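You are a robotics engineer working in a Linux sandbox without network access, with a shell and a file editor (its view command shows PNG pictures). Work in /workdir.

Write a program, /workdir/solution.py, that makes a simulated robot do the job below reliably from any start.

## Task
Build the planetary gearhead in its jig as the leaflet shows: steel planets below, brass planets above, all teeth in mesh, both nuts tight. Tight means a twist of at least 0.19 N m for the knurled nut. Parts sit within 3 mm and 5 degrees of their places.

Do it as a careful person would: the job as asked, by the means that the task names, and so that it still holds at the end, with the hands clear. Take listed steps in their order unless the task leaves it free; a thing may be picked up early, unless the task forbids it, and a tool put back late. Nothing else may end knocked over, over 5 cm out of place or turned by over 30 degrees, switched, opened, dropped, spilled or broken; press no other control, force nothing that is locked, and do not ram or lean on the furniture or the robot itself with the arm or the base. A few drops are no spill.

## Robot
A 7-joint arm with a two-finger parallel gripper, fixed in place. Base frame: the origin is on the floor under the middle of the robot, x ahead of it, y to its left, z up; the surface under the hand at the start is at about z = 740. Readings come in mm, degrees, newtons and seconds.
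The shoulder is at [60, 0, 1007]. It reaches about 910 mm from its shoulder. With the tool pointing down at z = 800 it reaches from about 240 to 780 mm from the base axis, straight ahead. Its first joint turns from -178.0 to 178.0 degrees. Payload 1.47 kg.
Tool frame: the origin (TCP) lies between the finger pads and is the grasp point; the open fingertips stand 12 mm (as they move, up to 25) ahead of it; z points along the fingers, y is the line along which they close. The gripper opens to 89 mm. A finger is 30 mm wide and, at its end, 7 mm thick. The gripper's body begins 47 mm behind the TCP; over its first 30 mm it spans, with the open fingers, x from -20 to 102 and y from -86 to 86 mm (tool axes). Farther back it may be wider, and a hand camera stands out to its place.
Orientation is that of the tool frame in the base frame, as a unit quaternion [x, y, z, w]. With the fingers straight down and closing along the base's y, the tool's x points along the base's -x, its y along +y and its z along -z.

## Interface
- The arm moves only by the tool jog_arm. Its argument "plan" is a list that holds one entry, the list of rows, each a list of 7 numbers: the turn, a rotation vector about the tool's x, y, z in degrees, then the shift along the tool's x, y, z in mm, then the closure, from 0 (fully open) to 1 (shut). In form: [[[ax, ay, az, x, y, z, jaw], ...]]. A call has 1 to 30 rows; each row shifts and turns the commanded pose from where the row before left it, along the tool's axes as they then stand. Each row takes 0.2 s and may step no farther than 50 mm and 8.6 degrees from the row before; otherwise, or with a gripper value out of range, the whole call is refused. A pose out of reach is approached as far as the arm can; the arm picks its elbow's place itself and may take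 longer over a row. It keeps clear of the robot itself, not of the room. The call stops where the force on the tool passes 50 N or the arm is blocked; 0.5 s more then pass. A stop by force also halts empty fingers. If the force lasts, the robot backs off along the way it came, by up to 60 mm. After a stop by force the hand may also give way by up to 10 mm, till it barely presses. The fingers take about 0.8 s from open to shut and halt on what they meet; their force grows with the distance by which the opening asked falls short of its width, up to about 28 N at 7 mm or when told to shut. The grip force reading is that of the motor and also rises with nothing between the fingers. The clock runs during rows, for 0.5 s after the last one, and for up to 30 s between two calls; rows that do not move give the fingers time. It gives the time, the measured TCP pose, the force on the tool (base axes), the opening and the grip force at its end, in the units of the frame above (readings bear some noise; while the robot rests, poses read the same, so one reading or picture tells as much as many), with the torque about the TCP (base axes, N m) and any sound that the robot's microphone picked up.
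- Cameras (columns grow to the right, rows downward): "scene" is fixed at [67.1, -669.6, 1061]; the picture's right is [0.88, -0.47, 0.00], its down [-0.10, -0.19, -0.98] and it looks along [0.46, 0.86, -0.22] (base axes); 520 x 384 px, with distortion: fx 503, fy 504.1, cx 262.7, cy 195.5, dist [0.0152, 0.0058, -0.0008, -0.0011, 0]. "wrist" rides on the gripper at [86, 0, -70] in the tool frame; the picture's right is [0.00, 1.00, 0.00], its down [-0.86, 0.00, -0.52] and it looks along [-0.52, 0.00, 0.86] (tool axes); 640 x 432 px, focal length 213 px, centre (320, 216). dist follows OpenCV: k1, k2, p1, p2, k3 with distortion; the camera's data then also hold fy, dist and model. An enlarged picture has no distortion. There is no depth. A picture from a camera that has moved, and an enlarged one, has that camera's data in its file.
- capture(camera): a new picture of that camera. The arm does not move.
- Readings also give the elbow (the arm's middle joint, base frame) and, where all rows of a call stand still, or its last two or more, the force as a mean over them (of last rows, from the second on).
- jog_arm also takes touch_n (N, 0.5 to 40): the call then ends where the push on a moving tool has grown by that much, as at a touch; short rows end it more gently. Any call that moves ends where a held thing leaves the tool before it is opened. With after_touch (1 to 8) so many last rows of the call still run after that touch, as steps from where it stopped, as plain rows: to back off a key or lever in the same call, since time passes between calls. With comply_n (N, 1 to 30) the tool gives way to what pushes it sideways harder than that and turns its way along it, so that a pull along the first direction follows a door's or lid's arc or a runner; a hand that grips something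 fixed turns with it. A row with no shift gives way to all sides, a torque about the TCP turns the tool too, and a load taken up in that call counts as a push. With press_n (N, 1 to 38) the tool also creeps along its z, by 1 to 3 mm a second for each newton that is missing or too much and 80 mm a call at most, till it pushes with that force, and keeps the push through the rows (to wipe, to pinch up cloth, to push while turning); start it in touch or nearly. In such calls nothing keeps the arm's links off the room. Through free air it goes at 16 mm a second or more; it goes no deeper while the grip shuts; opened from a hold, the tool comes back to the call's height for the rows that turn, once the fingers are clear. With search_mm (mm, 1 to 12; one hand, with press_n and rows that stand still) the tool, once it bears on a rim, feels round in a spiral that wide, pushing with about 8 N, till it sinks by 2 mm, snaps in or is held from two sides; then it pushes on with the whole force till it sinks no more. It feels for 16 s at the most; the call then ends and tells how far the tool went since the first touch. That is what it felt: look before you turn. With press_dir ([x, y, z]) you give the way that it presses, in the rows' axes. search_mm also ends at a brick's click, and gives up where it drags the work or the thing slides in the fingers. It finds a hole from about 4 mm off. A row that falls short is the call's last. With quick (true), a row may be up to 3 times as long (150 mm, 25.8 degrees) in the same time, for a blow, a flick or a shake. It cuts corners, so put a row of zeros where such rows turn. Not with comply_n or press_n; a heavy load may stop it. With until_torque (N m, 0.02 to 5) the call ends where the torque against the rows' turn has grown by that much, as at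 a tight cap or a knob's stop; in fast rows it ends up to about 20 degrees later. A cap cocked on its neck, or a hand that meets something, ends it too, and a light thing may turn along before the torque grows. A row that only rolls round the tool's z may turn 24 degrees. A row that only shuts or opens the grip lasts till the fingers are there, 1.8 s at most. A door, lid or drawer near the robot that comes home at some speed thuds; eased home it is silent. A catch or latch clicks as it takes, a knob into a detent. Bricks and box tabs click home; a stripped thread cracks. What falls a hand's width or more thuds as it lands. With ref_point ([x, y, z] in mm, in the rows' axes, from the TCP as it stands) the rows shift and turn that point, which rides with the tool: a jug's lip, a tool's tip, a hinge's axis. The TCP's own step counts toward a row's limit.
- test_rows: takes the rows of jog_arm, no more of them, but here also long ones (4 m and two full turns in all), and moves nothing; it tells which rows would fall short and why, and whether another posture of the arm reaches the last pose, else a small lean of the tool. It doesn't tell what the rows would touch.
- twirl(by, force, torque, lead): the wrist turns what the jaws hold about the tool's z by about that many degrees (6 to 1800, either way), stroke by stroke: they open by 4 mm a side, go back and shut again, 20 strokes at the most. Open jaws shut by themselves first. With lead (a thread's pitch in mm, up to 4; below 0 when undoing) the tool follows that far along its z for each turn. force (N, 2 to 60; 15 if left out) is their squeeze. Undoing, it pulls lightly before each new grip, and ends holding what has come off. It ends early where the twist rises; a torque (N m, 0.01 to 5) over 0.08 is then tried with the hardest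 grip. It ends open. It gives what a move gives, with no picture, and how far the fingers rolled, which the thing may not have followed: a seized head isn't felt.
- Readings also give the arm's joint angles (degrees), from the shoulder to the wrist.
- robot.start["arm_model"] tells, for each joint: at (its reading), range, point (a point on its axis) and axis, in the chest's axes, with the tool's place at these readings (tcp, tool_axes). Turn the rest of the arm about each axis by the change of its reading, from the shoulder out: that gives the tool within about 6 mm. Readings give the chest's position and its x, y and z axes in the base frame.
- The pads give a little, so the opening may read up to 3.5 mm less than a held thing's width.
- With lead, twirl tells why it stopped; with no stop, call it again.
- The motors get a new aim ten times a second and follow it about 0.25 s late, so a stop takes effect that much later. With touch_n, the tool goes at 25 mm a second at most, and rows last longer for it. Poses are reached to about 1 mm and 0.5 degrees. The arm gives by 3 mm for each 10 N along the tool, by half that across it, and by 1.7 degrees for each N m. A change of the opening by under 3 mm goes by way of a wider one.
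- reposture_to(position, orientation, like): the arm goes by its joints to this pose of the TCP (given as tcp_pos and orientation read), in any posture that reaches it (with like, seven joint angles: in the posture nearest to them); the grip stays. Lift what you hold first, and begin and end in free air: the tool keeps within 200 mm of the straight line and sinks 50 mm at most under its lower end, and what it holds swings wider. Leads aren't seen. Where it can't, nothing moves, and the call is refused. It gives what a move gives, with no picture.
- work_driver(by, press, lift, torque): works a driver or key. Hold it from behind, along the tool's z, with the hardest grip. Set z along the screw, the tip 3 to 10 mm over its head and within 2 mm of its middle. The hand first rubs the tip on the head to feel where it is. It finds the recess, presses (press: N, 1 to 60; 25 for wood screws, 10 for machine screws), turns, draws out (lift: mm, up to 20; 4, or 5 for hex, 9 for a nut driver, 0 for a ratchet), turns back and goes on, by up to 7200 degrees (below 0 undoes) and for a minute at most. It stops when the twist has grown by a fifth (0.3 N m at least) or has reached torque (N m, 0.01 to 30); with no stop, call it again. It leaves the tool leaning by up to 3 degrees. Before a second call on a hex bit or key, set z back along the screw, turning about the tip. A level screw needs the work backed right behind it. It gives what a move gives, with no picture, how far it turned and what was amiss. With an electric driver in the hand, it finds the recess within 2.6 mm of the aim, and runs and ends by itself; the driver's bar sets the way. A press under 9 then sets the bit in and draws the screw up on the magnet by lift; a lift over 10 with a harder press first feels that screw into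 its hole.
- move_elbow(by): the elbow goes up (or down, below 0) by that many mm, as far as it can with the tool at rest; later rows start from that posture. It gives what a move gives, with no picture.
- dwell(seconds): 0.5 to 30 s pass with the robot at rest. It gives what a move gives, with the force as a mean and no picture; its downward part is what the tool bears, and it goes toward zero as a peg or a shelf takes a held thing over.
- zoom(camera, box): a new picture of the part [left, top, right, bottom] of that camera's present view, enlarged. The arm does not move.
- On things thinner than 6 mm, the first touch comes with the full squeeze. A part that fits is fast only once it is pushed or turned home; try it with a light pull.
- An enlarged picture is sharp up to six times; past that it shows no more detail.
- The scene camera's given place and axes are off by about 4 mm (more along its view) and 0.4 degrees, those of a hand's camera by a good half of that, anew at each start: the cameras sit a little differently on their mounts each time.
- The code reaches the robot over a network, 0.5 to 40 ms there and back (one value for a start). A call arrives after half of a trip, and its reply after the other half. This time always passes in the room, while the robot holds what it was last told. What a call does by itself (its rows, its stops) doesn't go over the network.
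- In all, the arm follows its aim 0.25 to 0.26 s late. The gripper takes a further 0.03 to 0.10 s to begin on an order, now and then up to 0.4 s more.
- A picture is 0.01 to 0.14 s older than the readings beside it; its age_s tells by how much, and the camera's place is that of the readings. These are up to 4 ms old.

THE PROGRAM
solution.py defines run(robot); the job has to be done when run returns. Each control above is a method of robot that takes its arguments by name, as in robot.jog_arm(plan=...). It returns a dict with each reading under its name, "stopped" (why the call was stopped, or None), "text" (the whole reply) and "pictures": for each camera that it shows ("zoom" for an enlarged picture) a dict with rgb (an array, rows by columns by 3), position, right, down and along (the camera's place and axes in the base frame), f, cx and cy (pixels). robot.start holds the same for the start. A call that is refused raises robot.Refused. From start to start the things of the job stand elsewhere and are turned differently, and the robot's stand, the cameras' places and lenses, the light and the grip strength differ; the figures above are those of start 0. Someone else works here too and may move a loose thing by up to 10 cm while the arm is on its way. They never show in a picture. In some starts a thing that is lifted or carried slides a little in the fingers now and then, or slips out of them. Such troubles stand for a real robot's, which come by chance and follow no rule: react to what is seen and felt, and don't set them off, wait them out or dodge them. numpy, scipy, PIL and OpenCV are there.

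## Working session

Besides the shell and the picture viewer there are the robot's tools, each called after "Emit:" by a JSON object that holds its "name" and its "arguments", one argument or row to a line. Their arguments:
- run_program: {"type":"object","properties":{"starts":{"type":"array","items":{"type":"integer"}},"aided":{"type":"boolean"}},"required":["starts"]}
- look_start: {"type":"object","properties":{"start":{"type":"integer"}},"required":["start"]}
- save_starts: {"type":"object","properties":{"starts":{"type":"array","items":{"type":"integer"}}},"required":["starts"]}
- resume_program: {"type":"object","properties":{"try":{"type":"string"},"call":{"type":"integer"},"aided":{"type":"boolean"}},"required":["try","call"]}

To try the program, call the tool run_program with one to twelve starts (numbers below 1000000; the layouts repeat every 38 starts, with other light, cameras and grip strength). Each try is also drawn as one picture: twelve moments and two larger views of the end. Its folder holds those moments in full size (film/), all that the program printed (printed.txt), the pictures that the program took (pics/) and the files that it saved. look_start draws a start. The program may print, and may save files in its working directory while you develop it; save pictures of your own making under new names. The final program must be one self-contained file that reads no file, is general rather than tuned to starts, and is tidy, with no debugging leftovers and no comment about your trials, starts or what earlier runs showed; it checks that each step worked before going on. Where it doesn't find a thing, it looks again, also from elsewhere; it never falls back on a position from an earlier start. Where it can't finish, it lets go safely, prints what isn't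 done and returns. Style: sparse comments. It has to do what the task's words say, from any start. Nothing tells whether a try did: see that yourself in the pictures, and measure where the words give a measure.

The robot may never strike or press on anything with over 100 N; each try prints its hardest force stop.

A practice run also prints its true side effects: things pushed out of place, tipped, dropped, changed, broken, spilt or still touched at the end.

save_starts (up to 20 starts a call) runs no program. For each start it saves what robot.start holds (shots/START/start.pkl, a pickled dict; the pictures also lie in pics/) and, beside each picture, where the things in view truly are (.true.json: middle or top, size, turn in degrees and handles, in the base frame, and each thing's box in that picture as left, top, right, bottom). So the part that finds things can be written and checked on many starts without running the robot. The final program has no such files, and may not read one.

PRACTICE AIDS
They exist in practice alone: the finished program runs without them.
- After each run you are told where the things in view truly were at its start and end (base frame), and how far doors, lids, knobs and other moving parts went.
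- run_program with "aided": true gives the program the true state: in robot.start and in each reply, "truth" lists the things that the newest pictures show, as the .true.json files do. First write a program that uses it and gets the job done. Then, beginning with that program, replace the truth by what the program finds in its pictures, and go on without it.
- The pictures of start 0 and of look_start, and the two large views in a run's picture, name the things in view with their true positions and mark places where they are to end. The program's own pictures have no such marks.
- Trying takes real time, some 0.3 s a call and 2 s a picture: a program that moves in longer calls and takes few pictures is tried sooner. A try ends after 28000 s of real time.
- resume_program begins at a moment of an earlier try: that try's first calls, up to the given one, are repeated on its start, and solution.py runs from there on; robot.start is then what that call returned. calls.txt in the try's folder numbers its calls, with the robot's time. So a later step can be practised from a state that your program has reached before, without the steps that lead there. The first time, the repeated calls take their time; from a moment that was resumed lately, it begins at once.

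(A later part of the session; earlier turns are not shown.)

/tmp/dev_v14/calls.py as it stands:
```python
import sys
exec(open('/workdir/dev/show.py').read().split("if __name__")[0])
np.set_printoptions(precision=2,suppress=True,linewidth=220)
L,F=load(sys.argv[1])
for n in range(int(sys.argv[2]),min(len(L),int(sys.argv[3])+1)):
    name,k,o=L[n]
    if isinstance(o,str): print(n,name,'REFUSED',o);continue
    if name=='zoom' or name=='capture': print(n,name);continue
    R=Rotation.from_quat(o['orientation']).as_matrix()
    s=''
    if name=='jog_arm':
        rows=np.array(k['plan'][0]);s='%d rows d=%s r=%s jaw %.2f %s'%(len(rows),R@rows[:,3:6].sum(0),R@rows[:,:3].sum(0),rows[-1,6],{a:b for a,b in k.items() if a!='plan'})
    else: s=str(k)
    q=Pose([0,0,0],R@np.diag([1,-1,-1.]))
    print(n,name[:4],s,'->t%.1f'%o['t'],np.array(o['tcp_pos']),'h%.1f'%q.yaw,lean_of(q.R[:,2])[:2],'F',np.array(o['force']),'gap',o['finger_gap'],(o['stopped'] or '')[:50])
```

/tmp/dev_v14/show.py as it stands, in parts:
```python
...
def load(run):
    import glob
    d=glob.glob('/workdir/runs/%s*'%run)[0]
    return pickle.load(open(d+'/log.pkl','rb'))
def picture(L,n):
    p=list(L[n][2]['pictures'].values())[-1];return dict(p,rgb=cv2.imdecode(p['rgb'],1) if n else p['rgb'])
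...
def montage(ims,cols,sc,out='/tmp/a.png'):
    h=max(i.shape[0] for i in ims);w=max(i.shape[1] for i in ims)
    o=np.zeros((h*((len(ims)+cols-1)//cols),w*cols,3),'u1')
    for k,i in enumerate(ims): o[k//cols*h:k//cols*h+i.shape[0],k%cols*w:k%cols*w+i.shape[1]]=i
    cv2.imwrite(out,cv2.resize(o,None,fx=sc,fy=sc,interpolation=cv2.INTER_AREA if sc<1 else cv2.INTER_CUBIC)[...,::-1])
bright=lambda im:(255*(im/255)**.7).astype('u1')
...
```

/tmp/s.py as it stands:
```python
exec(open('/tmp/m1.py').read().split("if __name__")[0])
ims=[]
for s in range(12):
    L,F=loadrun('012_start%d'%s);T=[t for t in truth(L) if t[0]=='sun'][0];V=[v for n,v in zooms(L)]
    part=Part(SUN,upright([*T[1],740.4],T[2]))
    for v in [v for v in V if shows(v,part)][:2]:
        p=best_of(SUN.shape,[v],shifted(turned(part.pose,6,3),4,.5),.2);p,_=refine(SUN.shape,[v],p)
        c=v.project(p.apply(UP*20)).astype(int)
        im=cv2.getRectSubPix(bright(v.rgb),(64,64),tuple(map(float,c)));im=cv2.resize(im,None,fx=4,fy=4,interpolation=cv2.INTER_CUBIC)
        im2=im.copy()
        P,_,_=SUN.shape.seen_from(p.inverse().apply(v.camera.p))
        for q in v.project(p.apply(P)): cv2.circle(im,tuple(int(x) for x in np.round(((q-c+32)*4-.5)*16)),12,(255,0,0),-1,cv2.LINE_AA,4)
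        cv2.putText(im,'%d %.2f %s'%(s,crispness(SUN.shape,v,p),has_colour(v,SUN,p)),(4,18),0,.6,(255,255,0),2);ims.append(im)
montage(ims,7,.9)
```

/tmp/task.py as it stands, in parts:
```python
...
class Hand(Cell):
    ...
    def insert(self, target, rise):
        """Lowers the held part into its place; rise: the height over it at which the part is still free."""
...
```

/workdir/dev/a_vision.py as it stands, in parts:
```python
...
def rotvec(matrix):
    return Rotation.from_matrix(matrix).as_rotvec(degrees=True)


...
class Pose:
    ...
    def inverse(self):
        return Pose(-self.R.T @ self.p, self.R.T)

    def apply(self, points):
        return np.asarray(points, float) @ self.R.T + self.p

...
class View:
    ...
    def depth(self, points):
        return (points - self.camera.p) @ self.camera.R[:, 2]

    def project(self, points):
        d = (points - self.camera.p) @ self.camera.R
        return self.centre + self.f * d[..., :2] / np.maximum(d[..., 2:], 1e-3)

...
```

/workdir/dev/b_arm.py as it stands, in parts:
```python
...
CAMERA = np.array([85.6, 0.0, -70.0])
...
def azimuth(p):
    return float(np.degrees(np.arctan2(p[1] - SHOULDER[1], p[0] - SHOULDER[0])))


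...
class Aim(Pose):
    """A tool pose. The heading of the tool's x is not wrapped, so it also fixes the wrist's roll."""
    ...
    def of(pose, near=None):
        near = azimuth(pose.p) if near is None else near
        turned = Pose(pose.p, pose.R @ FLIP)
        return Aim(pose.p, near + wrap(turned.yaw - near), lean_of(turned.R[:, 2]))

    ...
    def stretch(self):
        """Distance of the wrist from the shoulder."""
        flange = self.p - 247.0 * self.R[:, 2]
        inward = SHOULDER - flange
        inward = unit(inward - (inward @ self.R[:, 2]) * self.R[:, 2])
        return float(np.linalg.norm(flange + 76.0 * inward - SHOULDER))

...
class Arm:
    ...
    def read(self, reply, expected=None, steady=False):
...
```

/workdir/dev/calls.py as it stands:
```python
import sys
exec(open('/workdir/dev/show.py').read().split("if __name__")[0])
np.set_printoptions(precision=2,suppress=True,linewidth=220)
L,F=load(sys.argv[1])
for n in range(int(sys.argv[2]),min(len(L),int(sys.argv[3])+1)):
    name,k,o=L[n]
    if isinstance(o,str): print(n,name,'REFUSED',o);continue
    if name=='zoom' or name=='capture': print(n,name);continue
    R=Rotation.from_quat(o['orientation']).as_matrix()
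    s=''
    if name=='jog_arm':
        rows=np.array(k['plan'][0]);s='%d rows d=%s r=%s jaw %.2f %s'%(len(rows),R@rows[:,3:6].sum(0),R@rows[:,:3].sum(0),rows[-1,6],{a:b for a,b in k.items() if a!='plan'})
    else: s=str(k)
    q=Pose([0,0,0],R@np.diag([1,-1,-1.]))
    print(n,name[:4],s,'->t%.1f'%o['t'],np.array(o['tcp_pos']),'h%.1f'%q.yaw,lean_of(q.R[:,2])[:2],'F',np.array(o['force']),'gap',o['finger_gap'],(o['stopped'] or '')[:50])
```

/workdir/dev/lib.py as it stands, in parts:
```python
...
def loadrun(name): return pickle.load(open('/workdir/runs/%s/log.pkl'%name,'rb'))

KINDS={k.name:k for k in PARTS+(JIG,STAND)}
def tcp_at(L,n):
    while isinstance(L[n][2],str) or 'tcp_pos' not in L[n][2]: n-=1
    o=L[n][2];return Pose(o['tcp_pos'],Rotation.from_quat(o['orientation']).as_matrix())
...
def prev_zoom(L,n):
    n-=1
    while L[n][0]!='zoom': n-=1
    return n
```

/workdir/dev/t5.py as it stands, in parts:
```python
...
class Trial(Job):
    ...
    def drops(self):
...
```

```bash
cd /workdir; grep -E "twirl|manual|opened|until|start|TROUBLE" runs/016_start6/printed.txt | cut -c1-250; for s in 0 9 13; do echo start $s; grep -E "DROP|TROUBLE" runs/016_start$s/printed.txt | cut -c1-120 | sed 's/DROP //; s/\.0\b//g'; done
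```

```text
[69] TROUBLE the toothed ring is no longer where it was
[87] TROUBLE the toothed ring slipped out of the fingers
[244] start (172.0, 863.0)
[245] twirl {'by': 1800, 'force': 15, 'torque': 0.28, 'lead': 1.0} (172.0, 860.0) 473.9 ['fingers rolled: 1080.0', 'strokes: 7']
[246] twirl {'by': 1800, 'force': 15, 'torque': 0.28, 'lead': 1.0} (5.0, 857.0) 533.5 ['fingers rolled: 890.0', 'strokes: 6']
[247] twirl {'by': 1800, 'force': 15, 'torque': 0.28, 'lead': 1.0} (138.0, 857.0) 569.0 ['fingers rolled: 245.0', 'strokes: 4', 'stopped: it turns too hard, or the strokes slip, at about 0.26 N m']
[260] manual 0 [(0.13, 137.0), (0.1, 137.0), (0.12, 137.0), (0.09, 137.0), (0.18, 136.0), (0.08, 136.0), (0.09, 136.0), (0.11, 136.0)] [ 2.4  -1.03  0.15] 24.8 22.7
[261] opened [0.03, 0.01, -0.03] (136.0, 857.0)
[272] manual 0 [(0.11, 136.0), (0.1, 135.0), (0.12, 135.0), (0.14, 135.0), (0.1, 135.0), (0.13, 135.0), (0.09, 135.0), (0.11, 134.0)] [ 1.88 -1.36  0.1 ] 24.5 22.6
[273] opened [0.0, 0.0, 0.02] (135.0, 857.0)
[285] manual 6 [(0.16, 134.0), (0.1, 134.0), (0.06, 134.0), (0.11, 134.0), (0.14, 133.0), (0.06, 133.0), (0.15, 133.0), (0.1, 133.0)] [ 0.48 -1.29 -1.19] 24.7 22.6
[286] opened [-0.01, 0.02, 0.0] (133.0, 857.0)
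[290] until 6 [-0.06, 0.02, -0.11] -24.13 (134.0, 857.0) stopped in row 6: the torque grew by the amount asked; the commanded pose is now the measured one
[294] until 20 [0.02, 0.04, 0.08] -59.52 (132.0, 857.0) 
[296] twirl {'by': 200, 'force': 60, 'torque': 0.4, 'lead': 1.0} (131.0, 857.0) 658.0 ['fingers rolled: 200.0', 'strokes: 3']
[308] manual 3 [(0.13, 131.0), (0.14, 131.0), (0.17, 131.0), (0.12, 131.0), (0.14, 130.0), (0.16, 130.0), (0.16, 130.0), (0.11, 130.0)] [-0.28 -0.64 -0.12] 24.9 23.0
[309] opened [-0.01, 0.0, 0.03] (130.0, 857.0)
[331] start (143.0, 863.0)
[332] twirl {'by': 1800, 'force': 6, 'torque': 0.12, 'lead': 1.0} (134.0, 860.0) 764.2 ['fingers rolled: 1090.0', 'strokes: 7']
[333] twirl {'by': 1800, 'force': 6, 'torque': 0.12, 'lead': 1.0} (133.0, 857.0) 840.1 ['fingers rolled: 1031.0', 'strokes: 8', 'stopped: the twist at the wrist rose to the torque asked for']
[347] manual 0 [(0.04, 128.0), (0.11, 126.0), (0.08, 125.0), (0.09, 125.0), (0.14, 125.0), (0.1, 124.0), (0.09, 124.0), (0.07, 124.0)] [ 0.34 -2.88  0.01] 24.7 22.8
[348] opened [0.01, 0.01, -0.01] (124.0, 857.0)
[359] manual 0 [(0.09, 124.0), (0.12, 121.0), (0.09, 119.0), (0.06, 119.0), (0.07, 119.0), (0.14, 118.0), (0.11, 118.0), (0.13, 118.0)] [ 0.89 -2.13 -0.03] 24.8 22.8
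[360] opened [-0.01, -0.01, -0.02] (118.0, 857.0)
[371] manual 6 [(0.06, 118.0), (0.15, 118.0), (0.13, 117.0), (0.13, 117.0), (0.08, 117.0), (0.09, 117.0), (0.09, 116.0), (0.16, 116.0)] [ 0.97 -2.08 -0.16] 24.7 23.0
[372] opened [-0.01, 0.02, 0.01] (116.0, 857.0)
[376] until 6 [0.02, -0.02, -0.09] -14.47 (117.0, 857.0) stopped in row 3: the torque grew by the amount asked; the commanded pose is now the measured one
[380] until 20 [0.03, 0.01, -0.13] -19.2 (117.0, 857.0) stopped in row 3: the torque grew by the amount asked; the commanded pose is now the measured one
[382] twirl {'by': 200, 'force': 60, 'torque': 0.4, 'lead': 1.0} (111.0, 857.0) 919.9 ['fingers rolled: 200.0', 'strokes: 2']
[396] manual 3 [(0.09, 111.0), (0.09, 111.0), (0.13, 111.0), (0.15, 111.0), (0.12, 110.0), (0.06, 110.0), (0.16, 110.0), (0.12, 110.0)] [ 0.1  -0.92  0.17] 24.9 23.3
[397] opened [0.02, -0.02, 0.0] (110.0, 857.0)
start 0
[56] sun lean 0 height 71.52 moved 27.76 [441, 127, 756] tilt 0 yaw -115 False
[69] sun lean 35 height 78.08 moved 54.72 [382, 151, 749] tilt 101 yaw -53 True
[92] output lean 0 height 65.49 moved 26.59 [542, 260, 796] tilt 0 yaw -94 True
[113] steel lean 0 height 71.34 moved 29.61 [661, 7, 746] tilt 0 yaw 78 False
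[126] steel lean 35 height 74.82 moved 48.64 [718, -11, 746] tilt 180 yaw 121 True
[150] nut lean 0 height 120.41 moved 39.92 [611, -216, 753] tilt 90 yaw -41 True
[173] middle lean 0 height 69.8 moved 23.91 [573, -278, 756] tilt 0 yaw -44 False
[186] middle lean 35 height 75.58 moved 85.6 [682, -332, 756] tilt 180 yaw -177 True
[207] brass lean 0 height 119.33 moved 43.08 [620, 162, 750] tilt 90 yaw 80 True
[228] steel lean 0 height 68.19 moved 14.25 [665, -74, 746] tilt 0 yaw -57 False
[241] steel lean 35 height 75.94 moved 26.74 [535, 208, 770] tilt 0 yaw -19 True
[264] brass lean 0 height 70.22 moved 28.32 [652, -115, 746] tilt 0 yaw -24 False
[279] brass lean 35 height 75.25 moved 139.07 [358, -129, 750] tilt 90 yaw -103 True
[304] nut lean 0 height 120.12 moved 35.55 [541, -245, 750] tilt 0 yaw 104 False
[317] nut lean 35 height 75.92 moved 67.65 [497, -232, 750] tilt 180 yaw -5 True
[342] steel lean 0 height 69.13 moved 116.2 [464, 7, 746] tilt 180 yaw -29 True
[364] brass lean 0 height 68.55 moved 35.48 [667, -164, 746] tilt 0 yaw -117 False
[378] brass lean 35 height 72.84 moved 47.54 [400, -154, 746] tilt 180 yaw 19 True
[402] ring lean 0 height 43.77 moved 57.93 [693, -135, 751] tilt 0 yaw 16 False
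[417] ring lean 35 height 76.17 moved 57.01 [407, -374, 751] tilt 0 yaw -84 False
[430] ring lean 60 height 101.19 moved 66.68 [453, -492, 751] tilt 0 yaw -14 False
[444] cover lean 0 height 44.2 moved 33.17 [496, -140, 746] tilt 0 yaw -37 False
[457] cover lean 35 height 73.96 moved 26.99 [530, -102, 746] tilt 0 yaw -40 False
[470] cover lean 60 height 97.63 moved 43.36 [359, -401, 757] tilt 23 yaw -66 True
[493] housing lean 0 height 44.93 moved 65.92 [473, -393, 785] tilt 46 yaw 142 True
[514] ring lean 35 height 75.05 moved 59.03 [595, -144, 751] tilt 0 yaw 13 False
[528] ring lean 60 height 80.9 moved 9.94 [553, -136, 751] tilt 0 yaw 7 False
start 9
[54] sun lean 0 height 70.32 moved 24.93 [429, 73, 756] tilt 0 yaw 56 False
[68] sun lean 35 height 77.28 moved 69.89 [405, 163, 749] tilt 101 yaw 133 True
[91] output lean 0 height 45.28 moved 25.03 [468, 260, 772] tilt 0 yaw -86 False
[104] output lean 35 height 83.15 moved 51.29 [356, 58, 760] tilt 85 yaw -81 True
[127] steel lean 0 height 44.57 moved 29.96 [464, -54, 746] tilt 0 yaw -51 False
[140] steel lean 35 height 74.89 moved 27.45 [476, -16, 746] tilt 0 yaw -28 False
[154] steel lean 60 height 83.08 moved 42.98 [493, -65, 750] tilt 90 yaw -75 True
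[179] nut lean 0 height 44.36 moved 65.54 [615, -135, 750] tilt 180 yaw 27 True
[189] TROUBLE the middle carrier is no longer where it was
[191] TROUBLE the middle carrier is no longer where it was
[193] TROUBLE the middle carrier is no longer where it was
[206] brass lean 0 height 70.2 moved 35.02 [371, 29, 746] tilt 0 yaw -95 False
[219] brass lean 35 height 76.32 moved 30.87 [454, -96, 746] tilt 0 yaw 25 False
[228] TROUBLE the arm fell short of its aim (out of reach)
[234] TROUBLE the arm fell short of its aim (out of reach)
[235] TROUBLE the arm fell short of its aim (out of reach)
[236] TROUBLE the arm fell short of its aim (out of reach)
[237] TROUBLE the arm fell short of its aim (out of reach)
[238] TROUBLE the arm fell short of its aim (out of reach)
[239] TROUBLE the arm fell short of its aim (out of reach)
[252] nut lean 0 height 70.15 moved 22.96 [452, -337, 753] tilt 90 yaw -62 True
[275] steel lean 0 height 63.96 moved 34.14 [349, 25, 746] tilt 0 yaw -69 False
[290] steel lean 60 height 84.43 moved 39.24 [553, -238, 750] tilt 90 yaw -122 True
[313] brass lean 35 height 81.52 moved 83.85 [500, -11, 746] tilt 180 yaw 171 True
[336] ring lean 0 height 69.91 moved 27.86 [470, -177, 751] tilt 0 yaw 111 False
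[350] ring lean 35 height 75.28 moved 13.38 [402, 293, 751] tilt 0 yaw 6 False
[364] ring lean 60 height 129.73 moved 86.48 [491, 63, 751] tilt 0 yaw -168 False
[365] TROUBLE the arm fell short of its aim (out of reach)
[366] TROUBLE the arm fell short of its aim (out of reach)
[367] TROUBLE the arm fell short of its aim (out of reach)
[380] ring lean 0 height 69.5 moved 23.46 [458, 270, 762] tilt 24 yaw -143 True
start 13
[52] sun lean 0 height 44.88 moved 26.02 [639, -15, 757] tilt 0 yaw -142 False
[65] sun lean 35 height 77.6 moved 49.14 [573, 195, 749] tilt 101 yaw -92 True
[90] output lean 0 height 119.78 moved 26.83 [440, 50, 765] tilt 72 yaw -22 True
[111] steel lean 0 height 44.88 moved 24.5 [505, 301, 770] tilt 0 yaw 17 True
[132] nut lean 0 height 119.09 moved 47.04 [471, 145, 753] tilt 90 yaw 143 True
[156] middle lean 0 height 120.48 moved 141.25 [426, -43, 758] tilt 134 yaw -127 True
[168] TROUBLE the brass planet is no longer where it was
[170] TROUBLE the brass planet is no longer where it was
[172] TROUBLE the brass planet is no longer where it was
[187] steel lean 0 height 69.89 moved 26.87 [536, 54, 754] tilt 0 yaw 145 True
[197] TROUBLE the brass planet is no longer where it was
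[199] TROUBLE the brass planet is no longer where it was
[201] TROUBLE the brass planet is no longer where it was
[214] nut lean 0 height 120.48 moved 47.72 [621, -177, 750] tilt 180 yaw -101 True
[235] steel lean 0 height 70.95 moved 30.64 [466, 125, 746] tilt 0 yaw -180 False
[237] TROUBLE the brass planet is no longer where it was
[239] TROUBLE the brass planet is no longer where it was
[241] TROUBLE the brass planet is no longer where it was
[254] ring lean 0 height 121.04 moved 43.81 [638, -85, 751] tilt 0 yaw -9 False
[267] ring lean 35 height 88.43 moved 40.07 [472, 266, 771] tilt 30 yaw 39 True
[291] housing lean 0 height 45.99 moved 21.09 [469, 445, 788] tilt 0 yaw -44 False
[304] housing lean 35 height 83.47 moved 25.05 [551, 468, 788] tilt 0 yaw -15 False
[317] housing lean 60 height 126.05 moved 40.33 [638, 455, 770] tilt 90 yaw -80 True
```

```bash
cd /workdir
cat > dev/drops.py <<'E'
exec(open('/workdir/dev/lib.py').read())
def drop_cases(runs=('016_start0','016_start9','016_start13')):
    out=[]
    for r in runs:
        L,F=loadrun(r)
        for f in F:
            if f[0]=='drop':
                v0=View(picture(L,f[2]),np.zeros(6));m=v0.told.inverse()*Pose(f[3],f[4]);mount=np.r_[m.p,rotvec(m.R)]
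                ns=[f[2]]
                while len(ns)<4: ns.insert(0,prev_zoom(L,ns[0]))
                views=[View(picture(L,n),mount) for n in ns]
                st=L[0][2];off=np.array(st['pictures']['wrist']['position'])-tcp_at(L,0).apply(CAMERA)
                out.append(dict(run=r,n=f[2],kind=KINDS[f[1]],centre=f[5]+off,tilt=Pose(f[5],f[6]).yaw%360,views=views,off=off,truth=L[f[2]][2]['truth']))
    return out
def crop(v,c,r,size=240,im=None):
    im=bright(v.rgb) if im is None else im
    q=v.project(c);s=r*v.f/v.depth(c);k=size/2/s
    return cv2.warpAffine(im,np.array([[k,0,size/2-k*q[0]],[0,k,size/2-k*q[1]]]),(size,size),flags=cv2.INTER_CUBIC)
E
python3 - <<'E'
exec(open('/workdir/dev/drops.py').read())
C=drop_cases();ims=[]
for i,c in enumerate(C):
    im=crop(c['views'][0],c['centre'],max(c['kind'].radius,c['kind'].height/2)*1.3+4,256);cv2.putText(im,'%d %s %d'%(i,c['kind'].name,c['tilt']),(4,16),0,.55,(255,255,0),2);ims.append(im)
print(len(ims));montage(ims,7,1)
E
```

```text
30
```

View /tmp/a.png

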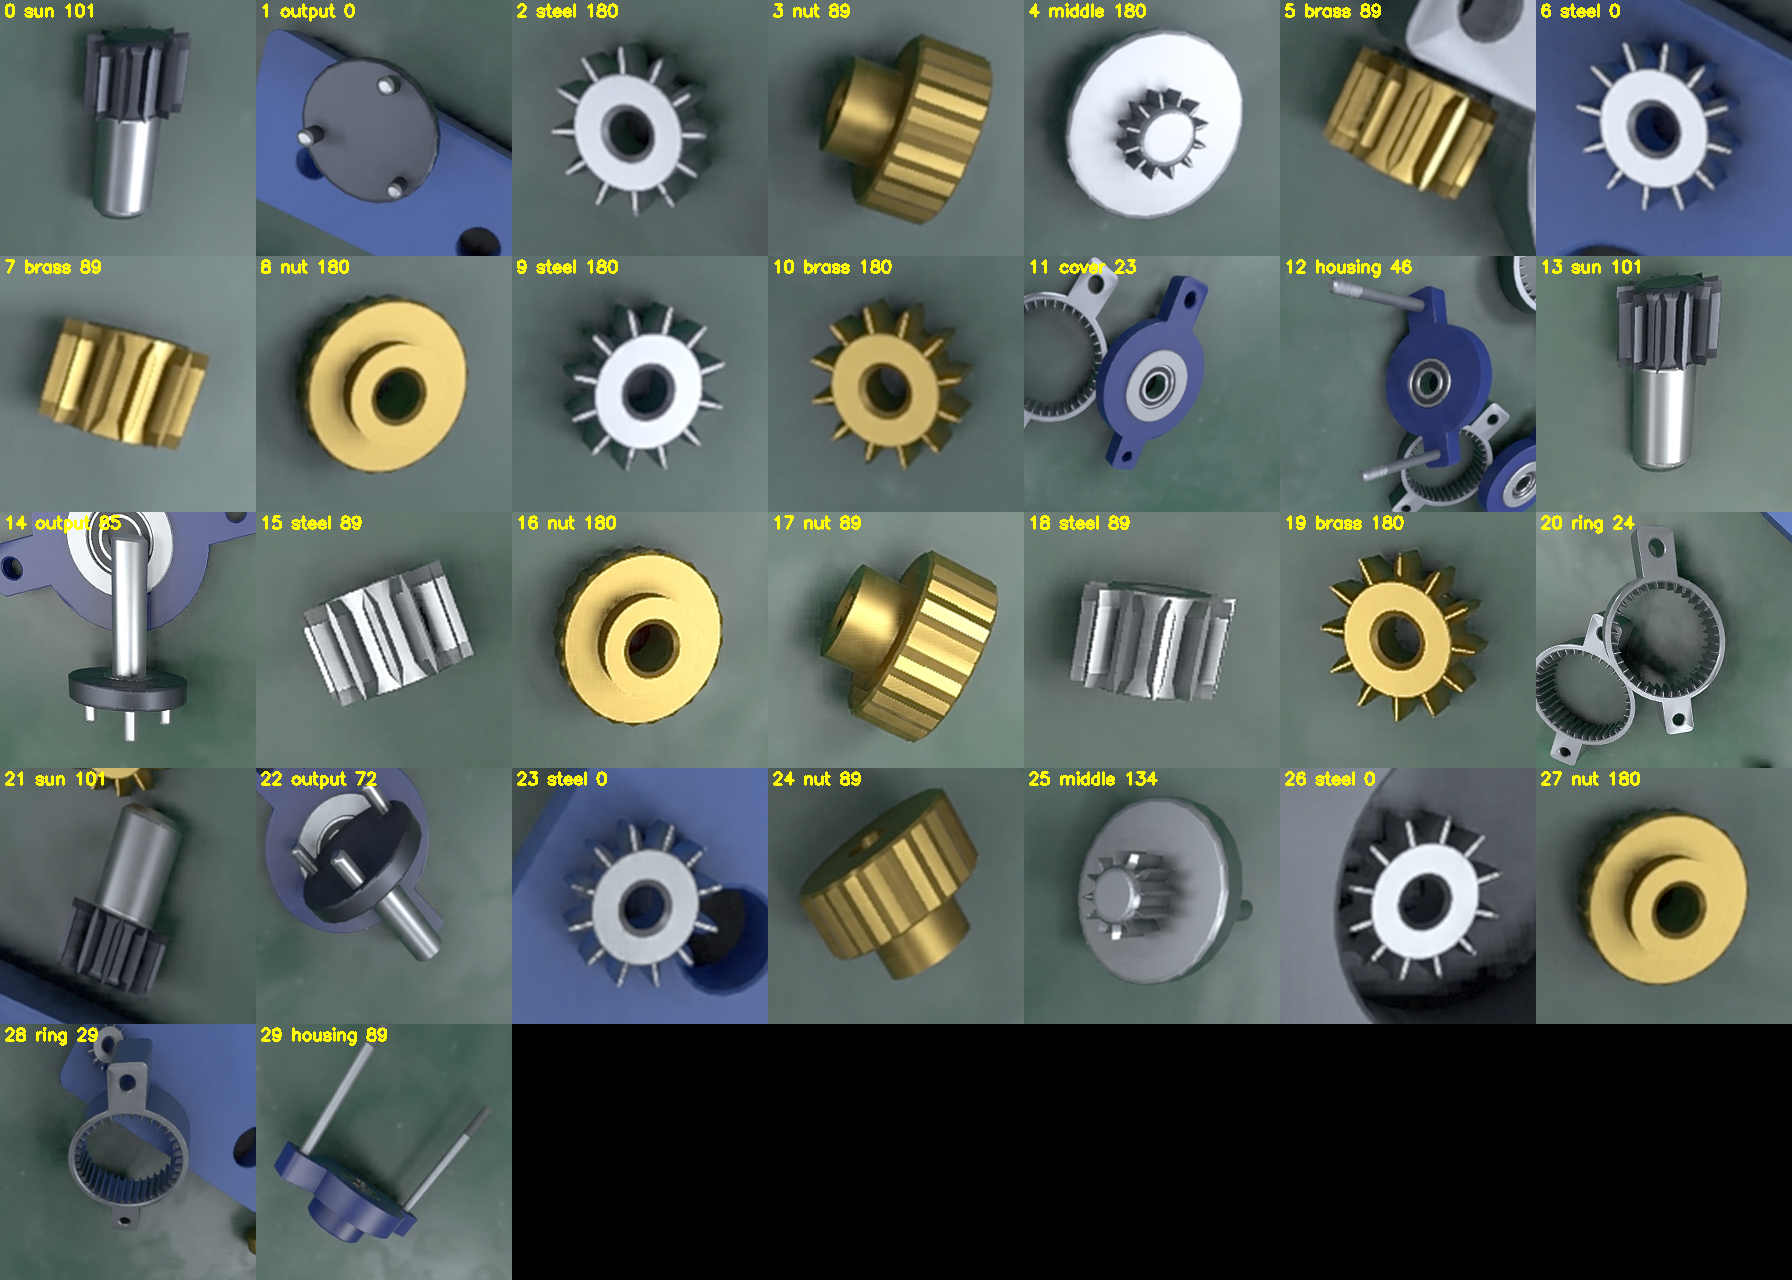

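```bash
cd /workdir && grep -rh -A6 "test_rows" dev/t*.py | head -20; grep -rl "test_rows" runs/*/calls.txt | head; python3 - <<'E'
import pickle
s=pickle.load(open('shots/0/start.pkl','rb'))
print(s['arm_model'])
E
python3 dev/calls.py 016_start9 226 230 | cut -c1-250; python3 - <<'E'
import pickle
L,F=pickle.load(open('/workdir/runs/016_start9/log.pkl','rb'))
for n in (228,234,365): print(L[n][2]['text'][-420:], L[n][2]['joint angles'])
E
```

```text
runs/003_start0/calls.txt
{'at': [67.28, -20.89, -30.84, 120.32, -10.79, 78.03, -139.61], 'range': [[-175.0, 175.0], [-116.0, 118.0], [-175.0, 175.0], [-3.0, 181.0], [-175.0, 175.0], [-95.0, 178.0], [-175.0, 175.0]], 'point': [[60.0, 0.0, 0.0], [60.0, 0.0, 0.0], [19.6, -96.4, 273.7], [60.7, -67.9, 289.8], [337.3, 148.4, 293.3], [337.3, 148.4, 293.3], [395.3, 197.6, 196.3]], 'axis': [[0.0, 0.0, 1.0], [-0.9224, 0.3862, 0.0], [-0.1377, -0.3289, 0.9343], [-0.6071, 0.7733, 0.1828], [0.7451, 0.6339, -0.2073], [-0.648, 0.7616, -0.0003], [0.0003, -0.0001, -1.0]], 'slides': [False, False, False, False, False, False, False], 'tcp': [395.3, 197.6, 46.5], 'tool_axes': [[-1.0, -0.0001, -0.0003], [-0.0001, 1.0, -0.0001], [0.0003, -0.0001, -1.0]]}
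226 jog_ 2 rows d=[ 0.03  0.   15.  ] r=[0. 0. 0.] jaw 1.00 {'comply_n': 30} ->t300.0 [454.1 -96.1 784.7] h10.2 [-0.02  0.23] F [ 0.2  0.3 -0.5] gap 18.8 
227 capture
228 jog_ 16 rows d=[-208.83  156.67   29.98] r=[ 13.97 -58.53   6.93] jaw 1.00 {} ->t304.5 [378.9 102.2 867.5] h17.7 [ 18.5  -57.25] F [0.4 0.  0.1] gap 18.8 
229 jog_ 2 rows d=[ 0.   -0.01 15.  ] r=[0. 0. 0.] jaw 1.00 {'comply_n': 30} ->t305.5 [379.4 102.1 882.5] h17.6 [ 18.44 -57.28] F [-0.6 -0.7 -0.8] gap 18.8 
230 jog_ 15 rows d=[  28.29  120.74 -149.79] r=[-24.24  55.2   11.88] jaw 1.00 {} ->t309.2 [458.  228.6 808.7] h29.5 [-0.25  0.05] F [-0.2  0.  -1.1] gap 18.8 
]
finger_gap: 18.8
gripper_force: 28.3
joint angles: [-5.7, -36.4, 37.6, 175.3, 171.0, 24.6, -149.1]
elbow: [-73.0, 45.3, 1267.8]
out of reach, approached as far as the arm can: row 14 (row 14: the arm would meet the robot's body; short by 10.0 mm and 0.0 degrees)
joints allow a turn about the tool's z of: [340.0, 0.0]
chest position: [0.1, -0.0, 1007.0]
chest axes: [[1.0, 0.0, 0.0], [0.0, 1.0, 0.0], [0.0, 0.0, 1.0]] [-5.7, -36.4, 37.6, 175.3, 171.0, 24.6, -149.1]
ap: 26.8
gripper_force: 0.0
joint angles: [-9.9, 78.5, 91.8, 54.0, 98.9, -94.7, -175.8]
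elbow: [351.1, 1.2, 1069.6]
out of reach, approached as far as the arm can: row 8 (row 8: joint 6, 7 at its end (1 is at the shoulder); short by 20.0 mm and 1.0 degrees)
joints allow a turn about the tool's z of: [360.0, 0.0]
chest position: [0.1, -0.0, 1007.0]
chest axes: [[1.0, -0.0001, 0.0], [0.0001, 1.0, 0.0], [0.0, 0.0, 1.0]] [-9.9, 78.5, 91.8, 54.0, 98.9, -94.7, -175.8]
r_gap: 13.1
gripper_force: 0.1
joint angles: [175.3, -70.9, -98.9, 49.8, 106.6, -87.9, -152.4]
elbow: [342.2, 28.8, 1096.0]
out of reach, approached as far as the arm can: row 7 (row 7: joint 1 at its end (1 is at the shoulder); short by 24.0 mm and 1.0 degrees)
joints allow a turn about the tool's z of: [320.0, -20.0]
chest position: [0.1, -0.0, 1007.0]
chest axes: [[1.0, 0.0, 0.0], [0.0, 1.0, 0.0], [0.0, 0.0, 1.0]] [175.3, -70.9, -98.9, 49.8, 106.6, -87.9, -152.4]
```

```bash
cd /workdir && python3 - <<'E'
exec(open('/workdir/dev/lib.py').read())
for r in ('016_start0','016_start9','016_start13'):
    L,F=loadrun(r)
    for n,(name,k,o) in enumerate(L):
        if name=='jog_arm' and not isinstance(o,str):
            t=tcp_at(L,n);a=Aim.of(t);lean=np.linalg.norm(a.lean)
            if lean>50 and n>60 and k['plan'][0][-1][6]==1 or (name=='jog_arm' and L[n+1][0]=='reposture_to' if n+1<len(L) else False):
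                print(r[4:],n,'r %d az %d z %d lean %d h %d stretch %d'%(np.hypot(t.p[0]-60,t.p[1]),azimuth(t.p),t.p[2]-740,lean,a.heading,a.stretch()),np.round(o['joint angles']).astype(int),'elbow z',o['elbow'][2])
E
grep -B1 -A3 test_rows runs/003_start0/calls.txt | head; grep -n -i "row" runs/003_start0/printed.txt | head
```

```text
start0 22 r 451 az -48 z 292 lean 0 h 45 stretch 463 [ -9  -7 -38 112  -5  73 -90] elbow z 1301.5
start0 32 r 448 az 8 z 293 lean 0 h 30 stretch 461 [-18  -6  25 113   3  73 -24] elbow z 1304.2
start0 70 r 449 az 29 z 290 lean 0 h 20 stretch 460 [-25  -9  51 113   8  73   3] elbow z 1297.5
start0 127 r 448 az -2 z 289 lean 0 h 2 stretch 459 [ 47  -9 -46 113  -6  73   0] elbow z 1302.1
start0 246 r 449 az 28 z 288 lean 0 h 26 stretch 460 [ -7  -7  34 113   4  73  -1] elbow z 1304.8
start0 280 r 451 az -2 z 290 lean 0 h 0 stretch 464 [-145  -44  104   74 -137  -92  146] elbow z 1208.7
start0 288 r 452 az -35 z 287 lean 0 h 84 stretch 462 [   9   -7  -42  112   -5   73 -116] elbow z 1305.9
start0 318 r 449 az -25 z 287 lean 0 h -30 stretch 458 [ 24  -9 -47 113  -7  73  10] elbow z 1301.2
start0 379 r 447 az -27 z 285 lean 0 h -18 stretch 456 [ 27 -10 -51 114  -8  72  -2] elbow z 1298.4
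start0 426 r 546 az -48 z 114 lean 59 h -48 stretch 308 [-106   21   55  134 -169   27  153] elbow z 1267.0
start0 466 r 507 az -49 z 108 lean 60 h -49 stretch 274 [-136   43   78  144 -161   37  122] elbow z 1212.0
start0 471 r 453 az -52 z 290 lean 0 h -48 stretch 464 [-142   32  106  110  -31   82   21] elbow z 1260.7
start0 524 r 478 az -15 z 94 lean 60 h -14 stretch 254 [-22  28   8 158   1 -66  -4] elbow z 1240.5
start0 529 r 451 az -17 z 286 lean 0 h -15 stretch 461 [ 26  -7 -42 113  -5  73   2] elbow z 1303.3
start0 551 r 451 az 48 z 290 lean 0 h -44 stretch 462 [ 11  -7  36 112   4  73  90] elbow z 1304.7
start9 22 r 450 az -48 z 290 lean 0 h 45 stretch 461 [ -8  -7 -39 113  -5  73 -90] elbow z 1302.4
start9 69 r 447 az 28 z 290 lean 0 h 20 stretch 460 [-21  -9  46 113   6  74   2] elbow z 1301.0
start9 105 r 448 az 5 z 291 lean 0 h 15 stretch 462 [ 84 -19 -69 112 -18  76   6] elbow z 1289.8
start9 150 r 418 az -3 z 98 lean 59 h -3 stretch 200 [-26  28  24 168   5 -74 -12] elbow z 1240.7
start9 155 r 448 az -11 z 289 lean 0 h -2 stretch 460 [ 37  -8 -45 113  -6  73  -3] elbow z 1301.4
start9 228 r 334 az 17 z 127 lean 60 h 17 stretch 116 [  -6  -36   38  175  171   25 -149] elbow z 1267.8
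start9 229 r 335 az 17 z 142 lean 60 h 17 stretch 107 [  -3  -40   35  175  168   20 -146] elbow z 1260.0
start9 253 r 448 az -38 z 289 lean 0 h -38 stretch 460 [ -75   39   67   75  145  -88 -153] elbow z 1225.0
start9 286 r 558 az -27 z 99 lean 59 h -27 stretch 325 [-38  32  12 143   3 -54  -7] elbow z 1231.1
start9 291 r 449 az -25 z 290 lean 0 h -27 stretch 460 [ 25  -9 -47 113  -7  73   8] elbow z 1302.9
start9 314 r 447 az -2 z 290 lean 0 h -1 stretch 458 [ 33  -8 -34 113  -4  73   2] elbow z 1304.8
start9 360 r 333 az 13 z 143 lean 60 h 13 stretch 105 [  -7  -41   37  175  168   20 -144] elbow z 1257.7
start9 381 r 501 az 32 z 150 lean 0 h 35 stretch 442 [ 175  -74  -88   80  104  -95 -140] elbow z 1087.0
start9 391 r 446 az 29 z 290 lean 0 h 125 stretch 457 [ 28  -6   2 114   0  72 -96] elbow z 1302.2
start9 413 r 450 az -41 z 291 lean 0 h -134 stretch 462 [ -1  -7 -38 112  -5  73  97] elbow z 1302.6
start13 22 r 448 az 41 z 291 lean 0 h 134 stretch 459 [  0  -8  38 113   5  73 -98] elbow z 1301.7
start13 66 r 450 az 19 z 290 lean 0 h 25 stretch 460 [-18  -7  35 113   4  73 -10] elbow z 1303.2
start13 133 r 450 az 22 z 288 lean 0 h 14 stretch 460 [ 59  -7 -35 113  -4  73  11] elbow z 1304.7
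start13 163 r 449 az -17 z 289 lean 0 h 100 stretch 460 [  27   -8  -42  113   -6   73 -114] elbow z 1302.0
start13 268 r 451 az 34 z 290 lean 0 h 28 stretch 463 [ 133   21 -109  111   20   76  -11] elbow z 1287.0
start13 313 r 619 az 41 z 147 lean 60 h 42 stretch 372 [ 41  28   2 133   1 -41  -1] elbow z 1241.8
start13 326 r 447 az 34 z 290 lean 0 h 132 stretch 460 [ 38  -6  -3 113   0  73 -97] elbow z 1304.4
start13 348 r 453 az -41 z 291 lean 0 h -134 stretch 464 [  6  -7 -45 112  -5  73  98] elbow z 1299.7
28 16.0 s jog_arm
29 16.0 s test_rows
30 16.0 s test_rows
31 16.0 s test_rows
32 16.0 s test_rows
33 16.0 s test_rows
34 16.0 s test_rows
25:760 every row is in reach
26:780 every row is in reach
27:800 would fall short: row 1 (row 1: the arm is stretched; short by 21.0 mm and 0.0 degrees; no clear posture reaches the last pose from here; it does with the tool turned by [0.0, -15.0, 0.0] degrees about the base axes)
28:820 would fall short: row 1 (row 1: the arm is stretched; short by 44.0 mm and 0.0 degrees; no clear posture reaches the last pose from here; it does with the tool turned by [0.0, -30.0, 0.0] degrees about the base axes)
29:860 would fall short: row 1 (row 1: the arm is stretched; short by 89.0 mm and 0.0 degrees; no clear posture reaches the last pose from here)
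30:{'stopped': None, 'text': 'would fall short: row 1 (row 1: the arm is stretched; short by 89.0 mm and 0.0 degrees; no clear posture reaches the last pose from here)', 'would fall short': 'row 1 (row 1: the arm is stretched; short by 89.0 mm and 0.0 degrees; no clear posture reaches the last pose from here)', 'pictures': {}}
```

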